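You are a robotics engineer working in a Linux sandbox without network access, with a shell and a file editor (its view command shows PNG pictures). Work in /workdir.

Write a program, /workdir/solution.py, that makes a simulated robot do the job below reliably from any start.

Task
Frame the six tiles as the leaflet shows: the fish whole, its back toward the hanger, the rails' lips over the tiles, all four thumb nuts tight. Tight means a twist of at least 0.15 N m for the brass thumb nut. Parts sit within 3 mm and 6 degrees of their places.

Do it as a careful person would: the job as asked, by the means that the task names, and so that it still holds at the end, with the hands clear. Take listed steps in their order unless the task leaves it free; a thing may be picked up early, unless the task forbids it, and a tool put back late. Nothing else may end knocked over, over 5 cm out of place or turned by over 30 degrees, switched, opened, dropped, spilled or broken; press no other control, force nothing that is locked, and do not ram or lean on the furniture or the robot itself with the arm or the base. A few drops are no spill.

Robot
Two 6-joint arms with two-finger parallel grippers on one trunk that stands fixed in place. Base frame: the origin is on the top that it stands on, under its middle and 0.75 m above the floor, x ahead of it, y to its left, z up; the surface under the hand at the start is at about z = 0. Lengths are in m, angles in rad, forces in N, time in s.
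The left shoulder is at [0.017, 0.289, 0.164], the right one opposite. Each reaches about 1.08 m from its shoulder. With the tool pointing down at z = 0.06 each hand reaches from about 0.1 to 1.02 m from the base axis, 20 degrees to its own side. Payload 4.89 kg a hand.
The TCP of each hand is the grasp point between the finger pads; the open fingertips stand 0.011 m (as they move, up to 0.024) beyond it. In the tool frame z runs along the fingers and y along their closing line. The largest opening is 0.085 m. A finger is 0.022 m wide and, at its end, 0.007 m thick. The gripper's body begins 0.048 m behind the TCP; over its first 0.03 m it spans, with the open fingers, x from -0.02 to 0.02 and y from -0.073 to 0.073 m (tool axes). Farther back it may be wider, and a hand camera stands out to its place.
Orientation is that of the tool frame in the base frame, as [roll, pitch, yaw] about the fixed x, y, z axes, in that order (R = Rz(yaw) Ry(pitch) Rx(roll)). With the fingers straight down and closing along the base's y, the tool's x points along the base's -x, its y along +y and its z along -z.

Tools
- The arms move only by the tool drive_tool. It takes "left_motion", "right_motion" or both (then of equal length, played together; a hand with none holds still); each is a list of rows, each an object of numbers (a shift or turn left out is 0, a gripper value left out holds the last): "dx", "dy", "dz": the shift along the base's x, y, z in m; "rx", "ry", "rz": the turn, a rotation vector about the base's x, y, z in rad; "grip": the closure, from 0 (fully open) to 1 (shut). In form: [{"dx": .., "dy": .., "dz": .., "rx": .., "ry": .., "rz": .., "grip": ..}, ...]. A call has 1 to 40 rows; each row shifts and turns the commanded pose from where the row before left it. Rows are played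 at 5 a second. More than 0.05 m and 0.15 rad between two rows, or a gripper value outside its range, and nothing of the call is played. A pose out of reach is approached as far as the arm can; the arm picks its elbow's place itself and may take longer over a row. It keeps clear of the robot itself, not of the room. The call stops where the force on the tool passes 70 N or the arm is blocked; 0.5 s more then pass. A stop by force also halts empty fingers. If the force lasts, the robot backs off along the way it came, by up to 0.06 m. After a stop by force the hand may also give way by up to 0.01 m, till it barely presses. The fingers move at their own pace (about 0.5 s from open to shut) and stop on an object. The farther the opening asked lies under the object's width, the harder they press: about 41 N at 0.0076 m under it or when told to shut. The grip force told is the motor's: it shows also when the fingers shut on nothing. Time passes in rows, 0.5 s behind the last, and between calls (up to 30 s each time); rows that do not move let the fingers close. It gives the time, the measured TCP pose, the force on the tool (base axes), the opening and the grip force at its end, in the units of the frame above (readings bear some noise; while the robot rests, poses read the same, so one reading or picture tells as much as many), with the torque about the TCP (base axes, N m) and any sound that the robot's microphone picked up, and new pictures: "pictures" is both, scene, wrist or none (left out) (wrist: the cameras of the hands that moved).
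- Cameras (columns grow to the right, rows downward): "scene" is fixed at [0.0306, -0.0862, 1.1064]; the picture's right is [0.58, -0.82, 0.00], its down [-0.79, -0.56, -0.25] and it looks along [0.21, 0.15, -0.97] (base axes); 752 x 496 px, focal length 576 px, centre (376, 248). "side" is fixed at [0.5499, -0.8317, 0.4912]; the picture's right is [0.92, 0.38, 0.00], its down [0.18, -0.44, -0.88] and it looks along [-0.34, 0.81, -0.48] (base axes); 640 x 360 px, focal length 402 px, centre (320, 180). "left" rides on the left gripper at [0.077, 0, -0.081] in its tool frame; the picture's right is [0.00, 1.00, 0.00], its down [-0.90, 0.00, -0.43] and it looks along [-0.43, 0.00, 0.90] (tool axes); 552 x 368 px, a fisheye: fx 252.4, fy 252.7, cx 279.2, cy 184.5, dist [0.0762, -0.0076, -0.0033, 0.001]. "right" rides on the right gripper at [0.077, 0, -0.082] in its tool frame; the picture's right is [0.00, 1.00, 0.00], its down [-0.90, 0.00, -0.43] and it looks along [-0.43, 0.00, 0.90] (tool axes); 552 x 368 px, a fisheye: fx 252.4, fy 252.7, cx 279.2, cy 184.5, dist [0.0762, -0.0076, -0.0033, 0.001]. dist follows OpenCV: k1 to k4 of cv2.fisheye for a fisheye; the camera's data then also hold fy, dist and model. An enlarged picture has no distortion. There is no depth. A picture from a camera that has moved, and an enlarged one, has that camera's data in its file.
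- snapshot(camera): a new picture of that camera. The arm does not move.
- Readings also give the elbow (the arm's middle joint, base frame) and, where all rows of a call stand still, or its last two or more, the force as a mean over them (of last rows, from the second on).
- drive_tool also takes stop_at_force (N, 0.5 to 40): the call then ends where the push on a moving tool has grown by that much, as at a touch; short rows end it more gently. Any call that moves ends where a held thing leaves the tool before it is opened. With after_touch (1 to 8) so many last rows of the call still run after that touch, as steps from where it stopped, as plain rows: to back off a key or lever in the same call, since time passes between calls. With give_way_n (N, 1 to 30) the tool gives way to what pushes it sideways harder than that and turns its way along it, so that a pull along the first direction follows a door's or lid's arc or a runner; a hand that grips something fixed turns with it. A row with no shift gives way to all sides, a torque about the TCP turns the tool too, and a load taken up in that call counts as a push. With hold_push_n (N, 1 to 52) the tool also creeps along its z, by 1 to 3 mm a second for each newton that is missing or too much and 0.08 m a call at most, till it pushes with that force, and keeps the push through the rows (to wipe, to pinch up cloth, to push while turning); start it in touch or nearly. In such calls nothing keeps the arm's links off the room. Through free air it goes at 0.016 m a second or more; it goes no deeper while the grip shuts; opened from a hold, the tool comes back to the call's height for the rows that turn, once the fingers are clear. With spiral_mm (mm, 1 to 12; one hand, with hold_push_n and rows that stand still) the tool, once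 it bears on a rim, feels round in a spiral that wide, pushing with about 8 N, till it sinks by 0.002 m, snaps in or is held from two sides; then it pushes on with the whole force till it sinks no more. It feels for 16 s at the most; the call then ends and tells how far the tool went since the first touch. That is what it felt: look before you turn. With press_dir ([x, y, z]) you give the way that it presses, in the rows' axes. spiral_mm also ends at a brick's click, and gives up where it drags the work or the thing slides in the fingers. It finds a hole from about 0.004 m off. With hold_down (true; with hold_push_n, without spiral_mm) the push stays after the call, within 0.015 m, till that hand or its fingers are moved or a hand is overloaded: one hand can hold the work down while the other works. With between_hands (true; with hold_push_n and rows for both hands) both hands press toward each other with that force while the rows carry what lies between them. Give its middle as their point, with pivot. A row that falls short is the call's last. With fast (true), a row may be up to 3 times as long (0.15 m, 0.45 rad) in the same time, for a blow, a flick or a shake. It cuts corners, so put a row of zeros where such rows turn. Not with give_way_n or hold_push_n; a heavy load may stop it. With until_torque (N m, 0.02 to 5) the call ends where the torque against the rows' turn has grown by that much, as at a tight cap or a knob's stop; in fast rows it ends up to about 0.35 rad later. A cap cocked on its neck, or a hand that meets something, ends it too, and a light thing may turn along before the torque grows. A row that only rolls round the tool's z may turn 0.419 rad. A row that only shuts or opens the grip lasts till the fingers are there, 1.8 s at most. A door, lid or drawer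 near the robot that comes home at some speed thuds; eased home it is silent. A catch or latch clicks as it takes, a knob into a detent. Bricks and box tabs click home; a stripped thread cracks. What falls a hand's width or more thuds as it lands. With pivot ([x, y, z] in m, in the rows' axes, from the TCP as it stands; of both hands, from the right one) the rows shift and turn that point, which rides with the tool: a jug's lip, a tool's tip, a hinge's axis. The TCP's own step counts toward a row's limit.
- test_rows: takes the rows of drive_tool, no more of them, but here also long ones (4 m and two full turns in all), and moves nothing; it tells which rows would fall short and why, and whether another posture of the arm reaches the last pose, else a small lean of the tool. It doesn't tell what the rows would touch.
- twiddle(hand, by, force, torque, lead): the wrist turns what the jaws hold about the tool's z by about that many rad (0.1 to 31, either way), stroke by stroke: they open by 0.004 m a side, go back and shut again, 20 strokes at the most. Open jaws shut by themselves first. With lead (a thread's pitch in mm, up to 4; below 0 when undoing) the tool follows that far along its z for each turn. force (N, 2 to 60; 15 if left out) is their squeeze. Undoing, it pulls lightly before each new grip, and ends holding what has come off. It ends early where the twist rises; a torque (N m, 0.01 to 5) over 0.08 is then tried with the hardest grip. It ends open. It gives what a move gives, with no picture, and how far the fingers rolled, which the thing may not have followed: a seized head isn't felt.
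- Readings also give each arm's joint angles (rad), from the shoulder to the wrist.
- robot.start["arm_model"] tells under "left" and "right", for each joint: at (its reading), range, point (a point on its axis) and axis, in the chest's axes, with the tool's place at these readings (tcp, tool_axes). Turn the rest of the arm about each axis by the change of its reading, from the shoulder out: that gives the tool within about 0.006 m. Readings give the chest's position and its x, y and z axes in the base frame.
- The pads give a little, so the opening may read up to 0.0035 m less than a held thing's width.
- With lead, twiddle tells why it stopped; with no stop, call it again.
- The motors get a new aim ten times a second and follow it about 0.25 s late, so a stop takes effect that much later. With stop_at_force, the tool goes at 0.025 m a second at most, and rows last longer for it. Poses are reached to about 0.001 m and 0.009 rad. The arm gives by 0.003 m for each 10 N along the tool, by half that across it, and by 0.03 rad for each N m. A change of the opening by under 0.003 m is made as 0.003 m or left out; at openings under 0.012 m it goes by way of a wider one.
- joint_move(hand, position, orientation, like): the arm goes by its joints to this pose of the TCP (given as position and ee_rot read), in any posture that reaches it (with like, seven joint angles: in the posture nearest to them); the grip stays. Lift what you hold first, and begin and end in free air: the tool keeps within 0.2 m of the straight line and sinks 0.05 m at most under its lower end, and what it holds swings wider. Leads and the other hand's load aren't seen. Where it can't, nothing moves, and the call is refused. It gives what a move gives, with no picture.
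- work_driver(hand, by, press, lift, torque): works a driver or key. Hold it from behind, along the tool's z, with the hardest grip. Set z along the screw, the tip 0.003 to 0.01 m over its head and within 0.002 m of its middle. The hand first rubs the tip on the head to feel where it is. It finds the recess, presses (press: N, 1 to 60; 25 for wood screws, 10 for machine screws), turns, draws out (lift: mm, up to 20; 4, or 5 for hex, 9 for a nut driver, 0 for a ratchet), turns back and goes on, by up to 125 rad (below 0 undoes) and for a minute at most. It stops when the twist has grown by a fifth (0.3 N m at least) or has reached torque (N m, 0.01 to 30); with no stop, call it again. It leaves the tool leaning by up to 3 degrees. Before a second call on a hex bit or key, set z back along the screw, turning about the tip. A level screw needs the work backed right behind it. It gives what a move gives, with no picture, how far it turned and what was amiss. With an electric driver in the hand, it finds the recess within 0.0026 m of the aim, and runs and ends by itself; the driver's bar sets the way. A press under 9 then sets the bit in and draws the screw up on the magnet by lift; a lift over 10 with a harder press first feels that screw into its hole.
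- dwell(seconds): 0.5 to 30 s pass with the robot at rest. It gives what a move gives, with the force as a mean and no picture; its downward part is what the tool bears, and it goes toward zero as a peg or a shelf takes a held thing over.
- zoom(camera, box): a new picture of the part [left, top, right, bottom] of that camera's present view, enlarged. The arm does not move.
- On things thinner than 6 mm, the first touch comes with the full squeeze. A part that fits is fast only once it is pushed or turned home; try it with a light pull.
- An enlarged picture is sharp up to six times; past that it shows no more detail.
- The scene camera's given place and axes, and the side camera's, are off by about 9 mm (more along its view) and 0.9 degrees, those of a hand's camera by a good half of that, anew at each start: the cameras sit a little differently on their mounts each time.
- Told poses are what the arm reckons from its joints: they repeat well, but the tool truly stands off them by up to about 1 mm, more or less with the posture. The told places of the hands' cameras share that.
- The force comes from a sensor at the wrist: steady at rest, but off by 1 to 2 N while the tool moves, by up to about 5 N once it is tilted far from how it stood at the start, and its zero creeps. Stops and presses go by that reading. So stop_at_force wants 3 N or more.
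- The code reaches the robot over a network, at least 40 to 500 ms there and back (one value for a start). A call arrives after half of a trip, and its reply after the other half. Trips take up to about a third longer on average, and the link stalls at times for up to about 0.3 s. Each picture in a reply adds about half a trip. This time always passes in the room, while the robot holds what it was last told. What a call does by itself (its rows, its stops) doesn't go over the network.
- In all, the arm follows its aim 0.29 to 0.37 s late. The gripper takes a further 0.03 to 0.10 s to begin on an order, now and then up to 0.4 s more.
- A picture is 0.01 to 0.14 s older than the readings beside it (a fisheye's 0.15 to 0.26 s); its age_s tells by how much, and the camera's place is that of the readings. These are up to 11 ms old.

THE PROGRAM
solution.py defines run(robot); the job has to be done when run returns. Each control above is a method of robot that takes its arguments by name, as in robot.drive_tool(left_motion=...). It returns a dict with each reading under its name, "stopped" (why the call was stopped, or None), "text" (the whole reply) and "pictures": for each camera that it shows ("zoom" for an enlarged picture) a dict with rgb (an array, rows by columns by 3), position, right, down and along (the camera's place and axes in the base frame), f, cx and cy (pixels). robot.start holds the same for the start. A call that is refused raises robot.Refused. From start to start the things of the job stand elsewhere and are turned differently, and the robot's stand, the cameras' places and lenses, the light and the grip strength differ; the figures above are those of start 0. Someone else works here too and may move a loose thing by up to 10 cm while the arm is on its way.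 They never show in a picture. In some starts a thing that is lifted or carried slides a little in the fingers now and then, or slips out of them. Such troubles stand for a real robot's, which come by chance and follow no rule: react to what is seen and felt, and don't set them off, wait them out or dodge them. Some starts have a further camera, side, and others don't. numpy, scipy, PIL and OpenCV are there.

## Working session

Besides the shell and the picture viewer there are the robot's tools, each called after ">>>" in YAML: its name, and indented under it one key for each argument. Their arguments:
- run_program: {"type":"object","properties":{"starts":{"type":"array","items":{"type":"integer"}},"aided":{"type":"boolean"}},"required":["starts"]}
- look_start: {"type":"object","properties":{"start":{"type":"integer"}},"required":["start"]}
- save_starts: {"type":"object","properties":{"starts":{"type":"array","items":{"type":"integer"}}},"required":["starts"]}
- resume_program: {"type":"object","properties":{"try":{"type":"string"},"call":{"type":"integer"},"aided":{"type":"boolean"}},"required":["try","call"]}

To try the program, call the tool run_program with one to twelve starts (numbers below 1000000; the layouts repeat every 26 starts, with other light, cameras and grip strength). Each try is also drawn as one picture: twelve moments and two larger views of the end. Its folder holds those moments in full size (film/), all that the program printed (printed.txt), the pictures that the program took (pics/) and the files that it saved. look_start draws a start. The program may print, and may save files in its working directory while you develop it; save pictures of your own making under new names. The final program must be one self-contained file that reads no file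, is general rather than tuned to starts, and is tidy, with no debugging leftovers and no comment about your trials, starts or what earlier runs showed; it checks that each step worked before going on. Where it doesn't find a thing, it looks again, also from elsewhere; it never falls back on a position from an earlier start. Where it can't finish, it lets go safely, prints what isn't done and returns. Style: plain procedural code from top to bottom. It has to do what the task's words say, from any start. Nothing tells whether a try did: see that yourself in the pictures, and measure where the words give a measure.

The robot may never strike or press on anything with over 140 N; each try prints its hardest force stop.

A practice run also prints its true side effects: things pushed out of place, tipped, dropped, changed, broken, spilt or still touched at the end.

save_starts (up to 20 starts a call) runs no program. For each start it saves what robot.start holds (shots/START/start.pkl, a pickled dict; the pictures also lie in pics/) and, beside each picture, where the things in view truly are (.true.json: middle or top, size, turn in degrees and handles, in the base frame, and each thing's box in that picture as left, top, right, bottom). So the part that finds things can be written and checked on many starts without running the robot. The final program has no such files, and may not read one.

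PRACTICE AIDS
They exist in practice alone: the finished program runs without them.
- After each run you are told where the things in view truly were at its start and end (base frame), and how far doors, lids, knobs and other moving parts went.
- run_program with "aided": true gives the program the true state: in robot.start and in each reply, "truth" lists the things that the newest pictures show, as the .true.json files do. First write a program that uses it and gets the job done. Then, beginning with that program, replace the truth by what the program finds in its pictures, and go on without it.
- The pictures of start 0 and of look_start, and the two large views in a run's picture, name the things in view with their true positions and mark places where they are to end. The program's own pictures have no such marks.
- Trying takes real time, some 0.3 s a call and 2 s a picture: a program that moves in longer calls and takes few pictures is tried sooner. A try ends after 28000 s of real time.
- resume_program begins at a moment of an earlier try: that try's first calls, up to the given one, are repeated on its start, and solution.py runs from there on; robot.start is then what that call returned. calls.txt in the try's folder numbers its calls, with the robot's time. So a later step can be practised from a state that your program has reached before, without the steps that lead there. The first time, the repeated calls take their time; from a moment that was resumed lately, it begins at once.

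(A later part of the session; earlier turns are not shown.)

```bash
cd /workdir; cat src/40_motion.py src/50_plan.py
```

```text
# ---------------------------------------------------------------- moving
# A hand's frame has z up the fingers, y along the closing line and the camera on its -x side.
# A spot is (x, y, z, yaw, lean): the TCP, the hand's turn as the wrist is wound, and its lean about the closing line.

def call(name, **arguments):
    reply = getattr(cell["robot"], name)(**arguments)
    cell["moving"] = name == "drive_tool"
    if "left_position" in reply:
        cell["reading"] = reply
    return reply


def hand_pose(hand):
    pose = np.eye(4)
    pose[:3, :3] = Rotation.from_euler("xyz", cell["reading"][hand + "_ee_rot"]).as_matrix() @ TOOL_TO_HAND
    pose[:3, 3] = cell["reading"][hand + "_position"]
    return pose


def pose_of(spot):
    return pose_at(*spot[:4]) @ small_move([0, 0, 0, 0, spot[4], 0])


def spot_for(pose, near_yaw):
    return np.array([*pose[:3, 3], near_yaw + wrapped(yaw_of(pose) - near_yaw), -np.arcsin(pose[2, 0])])


def spot_of(hand):
    joints = cell["reading"][hand + "_joint angles"]
    return spot_for(hand_pose(hand), INWARD[hand] * (joints[0] - joints[6]))


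def at_height(spot, z):
    """The spot drawn back or pushed on along the fingers to this height."""
    along = pose_of(spot)[:3, 2]
    return spot + [*along * (z - spot[2]) / along[2], 0, 0]


def gap_of(hand):
    return cell["reading"][hand + "_finger_gap"]


def closure(gap):
    return float(np.clip(1 - gap / FULL_GAP, 0, 1))


def on_grid(step):
    """The arm's aim moves in whole steps, so a move made of whole steps ends nearest to where it should."""
    return np.round(np.asarray(step) / AIM_STEP) * AIM_STEP


def turn_between(start, end):
    return Rotation.from_matrix(end[:3, :3] @ start[:3, :3].T).as_rotvec()


def row_of(shift, turn):
    return dict(zip(("dx", "dy", "dz", "rx", "ry", "rz"), map(float, [*shift, *turn])))


def rows_along(start, spots, pace=0.045, turn_pace=0.14):
    rows, here = [], np.array(start, float)
    for spot in spots:
        step = on_grid(spot - here)
        count = int(np.ceil(max(np.linalg.norm(step[:3]) / pace, np.linalg.norm(step[3:]) / turn_pace)))
        for _ in range(count):
            rows.append(row_of(step[:3] / count, turn_between(pose_of(here), pose_of(here + step / count))))
            here += step / count
    return rows


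def play(hand, rows, **options):
    """Plays any number of rows. Gives the reason if they were stopped."""
    for first in range(0, len(rows), 40):
        reply = call("drive_tool", **{hand + "_motion": rows[first:first + 40]}, **options)
        if reply["stopped"]:
            return reply["stopped"]
    return None


def move(hand, *spots, gap=None, pace=0.045, **options):
    rows = rows_along(spot_of(hand), spots, pace) or [{}]
    if gap is not None:
        rows[0]["grip"] = closure(gap)
    return play(hand, rows, **options)


def set_gap(hand, gap):
    play(hand, [{"grip": closure(gap)}])


def settle(hand, spot):
    """Brings the hand as near to the spot as its steps allow, and takes out any sideways lean."""
    for _ in range(3):
        miss = np.r_[spot[:3] - spot_of(hand)[:3], turn_between(hand_pose(hand), pose_of(spot))]
        grid = AIM_STEP[[0, 1, 2, 3, 3, 3]]
        if (np.abs(miss / grid) < [0.6, 0.6, 0.8, 0.8, 0.8, 0.6]).all():
            return
        miss = np.round(miss / grid) * grid
        count = int(np.ceil(max(np.linalg.norm(miss[:3]) / 0.015, np.linalg.norm(miss[3:]) / 0.1)))
        if play(hand, [row_of(miss[:3] / count, miss[3:] / count)] * count):
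            return


# ---------------------------------------------------------------- looking

def framing(camera, points):
    """The box around these points in the camera's present picture."""
    lens = dict(cell["lens"][camera])
    if camera in HANDS:
        lens["pose"] = hand_pose(camera) @ cell["mount"][camera]
    lens["pose"] = lens["pose"] @ cell["correction"][camera]
    uv = project(lens, points)
    size = np.array(lens["rgb"].shape[1::-1])
    low = np.clip(uv.min(axis=0) - 4, 0, size - 30)
    high = np.clip(uv.max(axis=0) + 4, low + 30, size)
    return [int(n) for n in (*low, *high)]


def view_from(camera, picture, load):
    if camera not in HANDS:
        return make_view(picture, cell["correction"][camera])
    hand = camera_pose(picture) @ inv(cell["mount"][camera])
    blockers = [(hand, gripper_shape(gap_of(camera)))] + ([(hand @ load[1], load[0])] if load else [])
    view = make_view(picture, cell["correction"][camera], blockers)
    view["hand"] = hand
    return view


def look(camera, points=None, load=None):
    """A new view, once the arms are at rest: enlarged on these points, or else the whole picture."""
    if cell["moving"]:
        call("dwell", seconds=0.5)
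    if points is None:
        return view_from(camera, call("snapshot", camera=camera)["pictures"][camera], load)
    return view_from(camera, call("zoom", camera=camera, box=framing(camera, points))["pictures"]["zoom"], load)


def begin(robot):
    cell.clear()
    cell.update(robot=robot, reading=robot.start, lens={}, mount={}, correction={}, hands=[], parts=[], board=None,
                leaflet=None, moving=False, steps=leaflet_steps())
    for camera, picture in robot.start["pictures"].items():
        cell["lens"][camera] = make_view(picture, np.eye(4))
        cell["correction"][camera] = np.eye(4)
    for hand in HANDS:
        cell["mount"][hand] = inv(hand_pose(hand)) @ cell["lens"][hand]["pose"]

# ---------------------------------------------------------------- keeping clear
# Arms, pole and loads are stood in for by balls: rows of (x, y, z, radius). A load is a shape and its pose in the hand.

def other(hand):
    return HANDS[1 - HANDS.index(hand)]


def chain(a, b, radius, count):
    """Balls along the line from a to b, which may hold many lines."""
    centres = a[..., None, :] + np.linspace(0, 1, count)[:, None] * (b - a)[..., None, :]
    return np.concatenate([centres, np.full((*centres.shape[:-1], 1), radius)], axis=-1)


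def up_the_hand(yaw, lean):
    return np.stack([np.cos(yaw) * np.sin(lean), np.sin(yaw) * np.sin(lean), np.cos(lean)], axis=-1)


def polar_of(hand, spots):
    """Spots as (the arm's heading, the wrist's distance from the arm's base, its height, its roll, the lean)."""
    wrist = spots[..., :3] + HAND_LENGTH * up_the_hand(spots[..., 3], spots[..., 4])
    offset = wrist[..., :2] - ARM_BASE[hand]
    distance = np.maximum(np.linalg.norm(offset, axis=-1), WRIST_ASIDE + MM)
    heading = wrapped(np.arctan2(offset[..., 1], offset[..., 0]) - INWARD[hand] * np.arcsin(WRIST_ASIDE / distance))
    return np.stack([heading, distance, wrist[..., 2], spots[..., 3] - heading, spots[..., 4]], axis=-1)


def spots_from_polar(hand, polar):
    heading, distance, z, roll, lean = np.moveaxis(np.asarray(polar, float), -1, 0)
    bearing = heading + INWARD[hand] * np.arcsin(WRIST_ASIDE / distance)
    x, y = ARM_BASE[hand]
    wrist = np.stack([x + distance * np.cos(bearing), y + distance * np.sin(bearing), z], axis=-1)
    tcp = wrist - HAND_LENGTH * up_the_hand(roll + heading, lean)
    return np.concatenate([tcp, np.stack([roll + heading, lean], axis=-1)], axis=-1)


def arm_balls(hand, spots):
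    """For each spot the balls of the arm's trunk end (base to elbow) and wrist end, and whether all are in reach."""
    heading, distance, z, roll, lean = polar_of(hand, spots).T
    ahead = np.stack([np.cos(heading), np.sin(heading), 0 * z], axis=1)
    aside = INWARD[hand] * np.stack([-np.sin(heading), np.cos(heading), 0 * z], axis=1)
    up = np.array([0, 0, 1.0])
    tip = np.arctan(np.tan(lean) * np.cos(roll))
    link = np.cos(tip)[:, None] * ahead - np.sin(tip)[:, None] * up
    out, rise = np.sqrt(distance ** 2 - WRIST_ASIDE ** 2) - 0.1 * np.cos(tip), z + 0.1 * np.sin(tip) - 0.164
    span = np.hypot(out, rise)
    slope = np.arctan2(out, rise) - np.arccos(np.clip((0.425 ** 2 + span ** 2 - 0.392 ** 2) / (0.85 * span), -1, 1))
    hub = np.array([*ARM_BASE[hand], 0.164]) + 0 * ahead
    elbow = hub + 0.425 * (np.sin(slope)[:, None] * ahead + np.cos(slope)[:, None] * up)
    wrist = hub + out[:, None] * ahead + rise[:, None] * up
    trunk_end = [chain(hub - 0.15 * up, hub - 0.13 * up, 0.074, 2), chain(hub - 0.09 * up, hub + 0.015 * up, 0.062, 4),
                 chain(hub + 0.05 * aside, hub + 0.165 * aside, 0.065, 4),
                 chain(hub + 0.138 * aside, elbow + 0.138 * aside, 0.055, 11),
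                 chain(elbow + 0.01 * aside, elbow + 0.15 * aside, 0.06, 4)]
    wrist_end = [chain(elbow + 0.007 * aside, wrist + 0.007 * aside, 0.043, 12),
                 chain(wrist - 0.015 * aside, wrist + WRIST_ASIDE * aside, 0.043, 5),
                 chain(wrist + WRIST_ASIDE * aside - 0.025 * link, wrist + WRIST_ASIDE * aside + 0.1 * link, 0.043, 5)]
    reached = (abs(heading) < 2.9) & (abs(roll) < WRIST_RANGE) & (span > 0.16) & (span < 0.795) & (distance > 0.22)
    return np.concatenate(trunk_end, axis=1), np.concatenate(wrist_end, axis=1), bool(reached.all())


def hand_balls(spots, gap, load=None):
    """For each spot the balls of the gripper, its camera and the load."""
    half, tip = gap / MM / 2, -fingertip_drop(gap) / MM
    balls = [(0, 0, z, 42) for z in (90, 120, 150, 180, 210, 240, 270)]
    balls += [(-80, 0, 97, 22), (-84, 0, 117, 22), (-55, 0, 120, 14), (49, 0, 85, 19), (49, 0, 115, 19)]
    for side in (-1, 1):
        balls += [(x, side * (half + 3.5), tip + 3.5, 3.5) for x in (-8, 0, 8)]
        balls += [(x, side * (half + 5), tip + 12, 5.5) for x in (-6, 6)]
        balls += [(x, side * (half + 8), tip + 23, 8.5) for x in (-4, 4)]
        balls += [(0, side * (half + 9), tip + 36, 14), (0, side * (half * 0.8 + 22), 32, 18),
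                  (0, side * (half * 0.3 + 42), 60, 21)]
    balls = np.array(balls, float) * MM
    if load is not None:
        (left, front, _), (right, back, top) = load[0]["outline"]
        radius, middle = 1.2 * top / 2 + 2 * MM, top / 2
        lines = [chain(np.array([left + middle, y, middle]), np.array([right - middle, y, middle]), radius,
                       1 + int((right - left) / 0.022)) for y in (front + middle, back - middle)]
        balls = np.vstack([balls] + [np.c_[moved(load[1], line[:, :3]), line[:, 3]] for line in lines])
    centres = spots[:, None, :3] + balls[:, :3] @ Rotation.from_euler("ZY", spots[:, 3:]).inv().as_matrix()
    return np.concatenate([centres, np.broadcast_to(balls[:, 3:], (*centres.shape[:2], 1))], axis=-1)


def whole_arm(hand, spot):
    return np.concatenate([*arm_balls(hand, spot[None])[:2], hand_balls(spot[None], FULL_GAP)], axis=1)[0]


def arm_post(hand):
    """The balls of an arm that stay where they are however it turns."""
    return whole_arm(hand, np.array([0.4, 0, 0.2, 0, 0]))[:6]


def between(balls, others):
    """The least gap between two sets of balls."""
    balls = balls.reshape(-1, 4)
    return float((cdist(balls[:, :3], others[:, :3]) - balls[:, 3:] - others[:, 3]).min())


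def from_things(balls, things):
    """The least gap between balls and things, given as (pose, shape) pairs."""
    balls = balls.reshape(-1, 4)
    return min([1.0] + [float((from_box(moved(inv(pose), balls[:, :3]), box) - balls[:, 3]).min())
                        for pose, shape in things for box in shape["bulk"]])


def from_leaflet(balls):
    """The least gap to the leaflet's stand, a wedge under the sloping sheet, and to the wall behind it."""
    if cell["leaflet"] is None:
        return 1.0
    balls = balls.reshape(-1, 4)
    x, y, z = moved(inv(cell["leaflet"]), balls[:, :3]).T
    width, depth, height = LEAFLET
    beyond = np.stack([np.abs(x) - width / 2, (z * depth - y * height) / np.hypot(depth, height)])
    beyond[1] = np.maximum(beyond[1], z - height)
    wedge = np.linalg.norm(np.maximum(beyond, 0), axis=0) + np.minimum(beyond.max(axis=0), 0)
    wall = cell["leaflet"][0, 3] + WALL_BEHIND_LEAFLET - balls[:, 0]
    return float((np.minimum(wedge, wall) - balls[:, 3]).min())


def from_outskirts(balls):
    """The least gap to the space over the bench's far corners and ends, where other people's things stand."""
    return float(min((from_box(balls[..., :3], box) - balls[..., 3]).min() for box in OUTSKIRTS))


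def clearance(hand, spots, gap, load=None, idle=None, travelling=False):
    """How far the arm keeps from the room, the robot itself and the idle arm at its spot; below 0 if it can't."""
    spots = np.atleast_2d(spots)
    trunk_end, wrist_end, reached = arm_balls(hand, spots)
    if not reached:
        return -1.0
    gripper = hand_balls(spots, gap, load)
    arm = np.concatenate([trunk_end, wrist_end, gripper], axis=1)
    own = np.linalg.norm(gripper[:, :, None, :3] - trunk_end[:, None, :, :3], axis=-1)
    return float(min((own - gripper[:, :, None, 3] - trunk_end[:, None, :, 3]).min(), between(arm, POLE),
                     from_leaflet(arm), from_outskirts(gripper) + 0.015 if travelling else 1.0,
                     between(arm, arm_post(other(hand)) if idle is None else whole_arm(other(hand), idle))))


def aloft(spot, gap, load=None):
    """The spot drawn back to the lowest height at which the hand may travel there."""
    for z in TRAVEL_HEIGHTS:
        raised = at_height(spot, max(z, spot[2]))
        if from_outskirts(hand_balls(raised[None], gap, load)) > 0:
            break
    return raised


def leg(hand, start, end, swung):
    """Closely spaced spots from start to end, in a straight line or swung round the arm's base."""
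    a, b = (polar_of(hand, start), polar_of(hand, end)) if swung else (start, end)
    length = np.linalg.norm((b - a)[:3] * ([max(a[1], b[1]), 1, 1] if swung else 1))
    count = int(np.ceil(max(length / 0.04, np.linalg.norm((end - start)[3:]) / 0.125, 1)))
    line = a + np.linspace(0, 1, count + 1)[1:, None] * (b - a)
    return spots_from_polar(hand, line) if swung else line


def find_path(hand, start, goal, gap, load=None, idle=None):
    """Spots that lead from start to goal with room to spare, or None. A cramped start is left the roomiest way."""
    def room(spots):
        return clearance(hand, spots, gap, load, idle, travelling=True)

    if room(goal) < 0:
        return None
    generator = np.random.default_rng(0)
    routes = [[goal]] + [[via, goal] for via in parking_spots(hand)[:3] if load is None]
    routes += [[np.array([*goal[:2], start[2], *goal[3:]]), goal], [np.array([*start[:2], goal[2], *start[3:]]), goal]]
    for _ in range(120):
        vias = []
        for share in np.sort(generator.uniform(-0.2, 1.2, generator.integers(1, 3))):
            via = start + np.clip(share + [0, 0, 0, *generator.normal(0, 0.5, 2)], 0, 1) * (goal - start)
            via[:2] += generator.normal(0, 0.1, 2)
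            via[2] = generator.choice([via[2], via[2] + 0.04, max(start[2], goal[2]), via[2] + 0.12 * (load is None)])
            vias.append(via)
        routes.append(vias + [goal])
    routes.sort(key=lambda route: np.linalg.norm(np.diff([start, *route], axis=0) * [1, 1, 2, 0.2, 0.2], axis=1).sum())
    least = min(room(start), room(goal))
    for need in (min(0.02, least - 0.002), min(0.006, least - 0.003)):
        for route, swung in product(routes, (False, True)):
            path = np.vstack([leg(hand, a, b, swung) for a, b in zip([start, *route], route)])
            if path[:, 2].min() < min(start[2], goal[2]) - 0.003:
                continue
            if room(path[::-4]) >= need and room(path) >= need and room(path[min(2, len(path) - 1):]) >= 0:
                return path
    return None


def path_to(hand, goal, gap, load, idle):
    """A clear path from where the hand is, which first lifts it to the travel height, or None."""
    widest = max(gap, gap_of(hand))
    lifted = aloft(spot_of(hand), widest, load)
    path = find_path(hand, lifted, goal, widest, load, idle)
    return None if path is None else [lifted, *path]


def follow(hand, path, gap=None):
    """Takes the hand along a path, and tells whether it got to the end."""
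    if path is None or move(hand, *path, gap=gap):
        return False
    if 0.003 < np.abs((spot_of(hand) - path[-1]) * SPOT_SCALE).max() < 0.04:
        move(hand, path[-1])
    return bool(np.abs((spot_of(hand) - path[-1]) * SPOT_SCALE).max() < 0.004)


def parking_spots(hand):
    """Spots where an idle arm may wait, turned outward by these angles, the handiest first."""
    return [spots_from_polar(hand, [-INWARD[hand] * np.radians(angle), distance, PARKING_HEIGHT + HAND_LENGTH, 0, 0])
            for angle, distance in ((65, 0.36), (100, 0.36), (30, 0.33), (130, 0.33), (160, 0.3), (-30, 0.3))]


def park(hand, spot):
    if np.allclose(spot_of(hand), spot, atol=0.01):
        return True
    return follow(hand, path_to(hand, spot, 0, None, spot_of(other(hand))))


def idle_places(hand, spots, gap, load=None):
    """Where the other arm may wait while this one is at these spots: its present spot first, if that will do."""
    places = [spot_of(other(hand))] + parking_spots(other(hand))
    rooms = [min(clearance(hand, spots, gap, load, place), 0.04) for place in places]
    return [places[number] for number in np.argsort(-np.round(rooms, 3), kind="stable") if rooms[number] > 0.001]


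def travel(hand, goal, gap, load=None, later=()):
    """Takes the hand to the goal, and tells whether it got there. An empty hand takes on the gap on its way.

    The other arm is first moved to where it leaves room, for the spots that come later as well if it can.
    """
    places = idle_places(hand, np.array([goal, *later]), gap, load) or idle_places(hand, goal[None], gap, load)
    for place in places[:3]:
        path = path_to(hand, goal, gap, load, place)
        if path is None:
            continue
        if park(other(hand), place):
            return follow(hand, path, None if load else gap)
        if load is None and park(hand, parking_spots(hand)[0]) and park(other(hand), place):
            return follow(hand, path_to(hand, goal, gap, None, place), gap)
    return False


def windings(hand, pose):
    """The spots for this pose of the hand, one for each way the wrist can be wound."""
    spots = [spot_for(pose, yaw_of(pose) + turns * 2 * np.pi) for turns in (-1, 0, 1)]
    return [spot for spot in spots if abs(polar_of(hand, spot)[3]) < WRIST_RANGE]
```

```bash
cd /workdir; cat src/55_calibrate.py src/60_survey.py src/70_choose.py
```

```text
# ---------------------------------------------------------------- getting bearings

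def board_points(margin):
    return outline_corners(SHAPES["board"], cell["board"], margin)


def area_round(pose, reach):
    return pose[:2, 3] + [[-reach], [reach]]


def scene_views():
    """The scene camera's views with the arms parked in one way after another, as each way hides other things."""
    for number in (2, 1, 0, 3, 4):
        for hand in HANDS + HANDS[:1]:
            park(hand, parking_spots(hand)[number])
        yield look("scene")


def overview():
    """The board and the leaflet as the scene camera sees them; None for one that it doesn't find."""
    board = leaflet = None
    for view in scene_views():
        board = find_board(view, BENCH, 0.65) if board is None else board
        leaflet = find_leaflet(view) if leaflet is None else leaflet
        if board is not None and leaflet is not None:
            return levelled(fit_flat(view, "board", board)[0], 0), leaflet
    return board, leaflet


def viewing_spot(hand, number):
    """One of nine spots over the board, high and low and all round, if it leaves the arm ample room."""
    over = np.array([*cell["board"][:2, 3], (0.19, 0.11)[number % 2], 0, 0])
    over[3] = polar_of(hand, over)[0] + np.radians(37.5) * (number - 4)
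    side = (0.055, 0.055, -0.055, -0.055)[number % 4]
    offsets = [(-0.03, side), (0.02, side), (-0.03, -side), (0.02, -side), (0, 0), (0.05, 0)]
    spots = [np.array([*moved(pose_of(over), [x, y, 0]), *over[3:]]) for x, y in offsets]
    return next((spot for spot in spots if clearance(hand, spot, FULL_GAP) > 0.02), None)


def sight_board(view):
    """The board's pose in the frame of a camera that is not yet calibrated, or None."""
    pose = find_board(view, area_round(cell["board"], 0.25), 0.4)
    if pose is None:
        return None
    for reach in (8 * MM, 3 * MM):
        pose, share = fit_pose([view], SHAPES["board"], pose, [0.01] * 3 + [0.02] * 3, reach, 0.03, WIDE_REACHES)
    return inv(view["pose"]) @ pose if share > 0.55 else None


def solve_mount(cameras, sightings):
    """The camera's correction and the board's x, y and yaw that agree best with these sightings."""
    corners = [(x, y, 0.02) for x, y in STUDS]

    def misses(x):
        gaps = [moved(camera @ small_move(x) @ sighting, corners) - moved(pose_at(x[6], x[7], 0, x[8]), corners)
                for camera, sighting in zip(cameras, sightings)]
        return np.concatenate([np.ravel(gaps), 0.1 * x[:6]])

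    guess = cameras[-1] @ sightings[-1]
    return least_squares(misses, [0] * 6 + [*guess[:2, 3], yaw_of(guess)], loss="cauchy", f_scale=2 * MM).x


def calibrate_hand(hand):
    """Finds how the hand's camera sits on its mount, and where the board lies, from views all round."""
    views, cameras, sightings = [], [], []
    for number in range(9):
        spot = viewing_spot(hand, number)
        if spot is None or not travel(hand, spot, FULL_GAP):
            continue
        view = look(hand, board_points(0.025 if views else 0.06))
        sighting = sight_board(view)
        if sighting is None:
            continue
        views.append(view)
        cameras.append(view["pose"] @ inv(cell["correction"][hand]))
        sightings.append(sighting)
        rough = solve_mount(cameras, sightings)
        cell["correction"][hand], cell["board"] = small_move(rough), pose_at(rough[6], rough[7], 0, rough[8])
    if len(views) < 5:
        return False
    for view, camera in zip(views, cameras):
        view["pose"] = camera @ cell["correction"][hand]

    def place(x, view):
        return view["pose"] @ inv(small_move(x)) @ inv(view["pose"]) @ cell["board"] @ pose_at(x[6], x[7], 0, x[8])

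    x, share = fit_edges(views, SHAPES["board"], place, [0.005] * 3 + [0.01] * 6)
    cell["correction"][hand] = cell["correction"][hand] @ small_move(x)
    cell["board"] = cell["board"] @ pose_at(x[6], x[7], 0, x[8])
    note("calibrated", hand, len(views), share)
    return share > 0.55


def get_bearings():
    """Finds the board and the leaflet and calibrates the cameras on the board. Tells whether a hand can work."""
    for hand in HANDS:
        start = spot_of(hand)
        move(hand, np.array([min(start[0], DRAWN_BACK), *start[1:]]))
    for _ in range(3):
        board, leaflet = overview()
        if board is None:
            continue
        cell["board"], cell["leaflet"] = board, None if leaflet is None else pose_at(-SCENE_ERROR) @ leaflet
        cell["hands"] += [hand for hand in HANDS if hand not in cell["hands"] and calibrate_hand(hand)]
        if len(cell["hands"]) == 2 and apart(cell["board"], board) < 2 * SCENE_ERROR:
            break
    if not cell["hands"] or board is None:
        return False
    shift, camera = cell["board"] @ inv(same_way_round(board)), cell["lens"]["scene"]["pose"]
    cell["correction"]["scene"] = inv(camera) @ shift @ camera
    cell["leaflet"] = None if leaflet is None else shift @ leaflet
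    return True

# ---------------------------------------------------------------- keeping track of the loose parts
# A part is a dict of its kind, colour and pose, and the distance from which it was seen.

def footprint(kind, pose, margin=0.0):
    """Balls along a part that lies at this pose, as wide as it is and a margin wider."""
    (left, front, _), (right, back, _) = SHAPES[kind]["outline"]
    radius = (back - front) / 2
    ends = moved(pose, [(left + radius, front + radius, 0), (right - radius, front + radius, 0)])
    return chain(*ends, radius + margin, 1 + int((right - left) / 0.02))


def solids(parts):
    return [(part["pose"], SHAPES[part["kind"]]) for part in parts]


def find_parts(view):
    """The parts that a view shows lying on the bench."""
    plan = from_above(view, BENCH, 12 * MM)
    if plan is None:
        return []
    field, eye, found = edge_field(*plan[1:]), view["pose"][:3, 3], []
    for kind, (least_score, least_likeness) in CERTAINTY.items():
        for score, pose in best_matches(plan[0], field, outline_stencils(kind), 8, 0.02):
            taken = solids(found) + [(cell["board"], SHAPES["board"])]
            if score < least_score or from_things(footprint(kind, pose, -6 * MM), taken) < 0:
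                continue
            if from_leaflet(chain(pose[:3, 3], eye, 0, 40)) < 0:
                continue
            likeness, colour, pose = read_part(view, kind, pose)
            if likeness > least_likeness:
                found.append({"kind": kind, "colour": colour, "pose": levelled(pose, 0),
                              "range": np.linalg.norm(pose[:3, 3] - eye)})
    return found


def alike(a, b):
    return a["kind"] == b["kind"] and a["colour"] == b["colour"]


def forget(part):
    cell["parts"] = [known for known in cell["parts"] if known is not part]


def take_stock(view):
    """Brings the list of parts up to date with a view. Gives those of them that it shows."""
    shown = []
    for part in find_parts(view):
        same = next((known for known in cell["parts"] if alike(known, part) and apart(known["pose"], part["pose"]) < 0.015), part)
        if same["range"] > 0.7 * part["range"]:
            same.update(part)
        cell["parts"] = [known for known in cell["parts"] if not (part["colour"] and alike(known, part))
                         and from_things(footprint(part["kind"], part["pose"], -6 * MM), solids([known])) > 0] + [same]
        shown.append(same)
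    return shown


def hand_views(near):
    """The hands' views of the bench from their lookouts, those nearest to a place first if one is given."""
    lookouts = [(hand, x, -INWARD[hand] * y, -INWARD[hand] * yaw) for group in (LOOKOUTS[:5], LOOKOUTS[5:])
                for hand in cell["hands"][::-1] for x, y, yaw in group]
    if near is not None:
        lookouts.sort(key=lambda lookout: apart(pose_at(*lookout[1:3]), near))
    for hand, x, y, yaw in lookouts:
        spots = [spot for turn in (0, 0.4, -0.4, 0.8, -0.8) for spot in windings(hand, pose_at(x, y, LOOKOUT_HEIGHT, yaw + turn))
                 if clearance(hand, spot, FULL_GAP, travelling=True) > 0.02]
        if spots and travel(hand, spots[0], FULL_GAP):
            yield look(hand)


def search(found, near=None):
    """Looks over the bench, from one place after another, until found() says so. Tells whether it did."""
    for views in (hand_views(near), scene_views()):
        for view in views:
            take_stock(view)
            if found():
                return True
    return False


def kit_complete():
    return all(sum(part["kind"] == kind for part in cell["parts"]) >= count for kind, count in KIT.items())

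# ---------------------------------------------------------------- choosing hand and grip
# A part and a slot are dicts of kind, colour and pose; a slot's pose is in the board's frame.

def slot_of(name, kind, pose, colour=None):
    return {"name": name, "kind": kind, "colour": colour, "pose": pose, "filled": False}


def leaflet_steps():
    """The slots in the leaflet's order, in groups whose order within is free."""
    tiles = [[slot_of(f"{colour} tile", "tile", pose_at(column * TILE_PITCH, row * TILE_PITCH / 2, BOARD_TOP), colour)]
             for colour, (column, row) in TILE_PLACES.items()]
    x, y = STUDS[0]
    short = [slot_of(f"short rail at the {end}", "short rail", pose_at(side * x, 0, BOARD_TOP, side * np.pi / 2))
             for side, end in ((1, "tail"), (-1, "head"))]
    long = [slot_of(f"long rail at the {edge}", "long rail", pose_at(0, side * y, BOARD_TOP, (side > 0) * np.pi))
            for side, edge in ((1, "back"), (-1, "belly"))]
    nuts = [slot_of(f"thumb nut {number + 1}", "nut", pose_at(*stud, FRAME_TOP)) for number, stud in enumerate(STUDS)]
    return tiles + [short, long, nuts]


def fitted(but=None):
    """The parts that sit on the board, as (pose, shape) pairs."""
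    return [(cell["board"] @ slot["pose"], SHAPES[slot["kind"]])
            for step in cell["steps"] for slot in step if slot["filled"] and slot is not but]


def assembly():
    """The board and the parts that sit on it as one shape."""
    whole = dict(SHAPES["board"])
    for pose, shape in fitted():
        pose = inv(cell["board"]) @ pose
        whole["lines"] = whole["lines"] + [moved(pose, line) for line in shape["lines"]]
        whole["boxes"] = whole["boxes"] + [np.sort(moved(pose, box), axis=0) for box in shape["boxes"]]
        whole["rings"] = whole["rings"] + [(*moved(pose, ring[:3]), *ring[3:]) for ring in shape["rings"]]
        whole["posts"] = whole["posts"] + [post + [*pose[:2, 3], 0, pose[2, 3], pose[2, 3]] for post in shape["posts"]]
    return whole


def things(but=None):
    loose = [(part["pose"], SHAPES[part["kind"]]) for part in cell["parts"] if part is not but]
    return loose + [(cell["board"], SHAPES["board"])] + fitted(but)


def grips(kind, lean=0.0, low=False):
    """The hand's poses on a part of this kind; with low, as far down it as the bench allows."""
    side, width, tip, turns = GRIPS[kind]
    if low or lean:
        tip = 2.5 * MM + 11 * MM * abs(np.sin(lean))
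    hand = pose_of([-14 * MM * np.sin(lean), 0, tip, 0, lean]) @ pose_at(z=fingertip_drop(width))
    return [pose_at(0, side, 0, 2 * np.pi * turn / turns) @ hand for turn in range(turns)]


def open_gap(kind):
    return GRIPS[kind][1] + GRIP_PLAY


def ease(hand, kind, grip, spots, others):
    """How roomy it is to come down to these spots and grip or let go there: 1 if amply, below 0 if not at all."""
    gap, load = open_gap(kind), (SHAPES[kind], inv(grip))
    way = np.vstack([np.linspace(spot, aloft(spot, gap, load), 3) for spot in spots])
    arm = clearance(hand, way, gap, load)
    if arm <= 0:
        return -1.0
    gripper = hand_balls(way, gap)
    over_bench = (gripper[..., 2] - gripper[..., 3])[gripper[..., 3] > 0.01].min()
    return min(1.0, arm / 0.015, from_things(gripper, others) / (5 * MM), over_bench / 0.012)


def picks(part, lean=0.0, low=False):
    """The ways to take a part: (ease, hand, the grip's number, the grip, the spot)."""
    found = [(ease(hand, part["kind"], grip, [spot], things(but=part)), hand, number, grip, spot)
             for hand in cell["hands"] for number, grip in enumerate(grips(part["kind"], lean, low))
             for spot in windings(hand, part["pose"] @ grip)]
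    return [pick for pick in found if pick[0] > 0]


def stand_off(slot, grip):
    """Where a tile is set down, in its slot's frame: far enough out for a finger, if a neighbour is in its way."""
    if slot["kind"] != "tile":
        return np.eye(4)
    column, row = TILE_PLACES[slot["colour"]]
    laid = {TILE_PLACES[s["colour"]] for step in cell["steps"] for s in step if s["filled"] and s["kind"] == "tile"}
    along_y = abs(grip[1, 1]) > 0.5
    cramped = laid & ({(column, -row)} if along_y else {(column - 1, row), (column + 1, row)})
    out = np.array([0, row] if along_y else [column, 0]) * STAND_OFF * bool(cramped)
    return None if cramped and not out.any() else pose_at(*out + np.array([column, row]) * 0.3 * MM)


def puts(slot):
    """The ways to fill a slot: (ease, hand, the grip's number, the spot, the stroke a nut can be turned by, cost)."""
    found, kind = [], slot["kind"]
    for hand, (number, grip) in product(cell["hands"], enumerate(grips(kind))):
        offset = stand_off(slot, grip)
        for spot in [] if offset is None else windings(hand, cell["board"] @ slot["pose"] @ offset @ grip):
            for stroke in STROKES if kind == "nut" else [0.0]:
                sweep = np.linspace(spot, spot - [0, 0, 0, stroke, 0], 1 + int(stroke / 0.3))
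                cost = 0.5 * np.linalg.norm(offset[:2, 3]) / STAND_OFF - 0.3 * stroke
                found.append((ease(hand, kind, grip, sweep, []), hand, number, spot, stroke, cost))
                if found[-1][0] >= 1:
                    break
    return [put for put in found if put[0] > 0]


def plans(parts, ways_in):
    """The ways to bring one of the parts straight to a slot, given as pairs of a slot and a put; best first."""
    found = []
    for part in parts:
        for pick_ease, hand, number, grip, pick in picks(part):
            for slot, (put_ease, put_hand, put_number, put, stroke, cost) in ways_in:
                if hand != put_hand or (number != put_number and slot["kind"] != "nut"):
                    continue
                effort = np.abs((put - pick) * SPOT_SCALE).sum() + np.abs((spot_of(hand) - pick) * SPOT_SCALE).sum()
                cost += 0.3 * effort + 4 * max(0, np.linalg.norm(pick[:2] - ARM_BASE[hand]) - 0.7)
                found.append({"part": part, "slot": slot, "hand": hand, "grip": grip, "pick": pick, "put": put,
                              "stroke": stroke, "ease": min(pick_ease, put_ease), "cost": cost})
    return sorted(found, key=lambda plan: plan["cost"] - 4 * plan["ease"])


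def free_places(part):
    """Poses on the bench with ample room all round for this part, the nearest first."""
    places = [pose_at(x, y, 0, yaw_of(part["pose"]) + turn) for x in np.arange(0.14, 0.43, 0.03)
              for y in np.arange(-0.33, 0.34, 0.03) for turn in np.radians([0, 45, -45, 90, -90])]
    places.sort(key=lambda pose: apart(pose, part["pose"]) + 0.04 * abs(yaw_of(inv(pose) @ part["pose"])))
    for pose in places:
        balls = footprint(part["kind"], pose, 0.03)
        if from_things(balls, things()) > 0 and from_leaflet(balls) > 0.015:
            yield pose


def detours(parts, ways_in):
    """The ways to move a part that lies awkwardly to a free place, from which it can be taken upright; best first."""
    enough, found = 0.95 * max(put[0] for _, put in ways_in), []
    for part in parts:
        ways_out = sorted((pick for lean in LEANS for pick in picks(part, lean, low=True)),
                          key=lambda pick: 0.5 * abs(pick[4][4]) - pick[0])[:12]
        places = list(islice((pose for pose in islice(free_places(part), 200 if ways_out else 0)
                              if any(plan["ease"] >= enough for plan in plans([dict(part, pose=pose)], ways_in))), 10))
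        for pick_ease, hand, _, grip, pick in ways_out:
            spots = (spot_for(pose @ grip, pick[3]) for pose in places)
            put = next((spot for spot in spots if ease(hand, part["kind"], grip, [spot], things(but=part)) >= 1), None)
            if put is not None:
                found.append({"part": part, "slot": None, "hand": hand, "grip": grip, "pick": pick, "put": put,
                              "ease": pick_ease})
    return sorted(found, key=lambda plan: 0.5 * abs(plan["pick"][4]) - plan["ease"])
```

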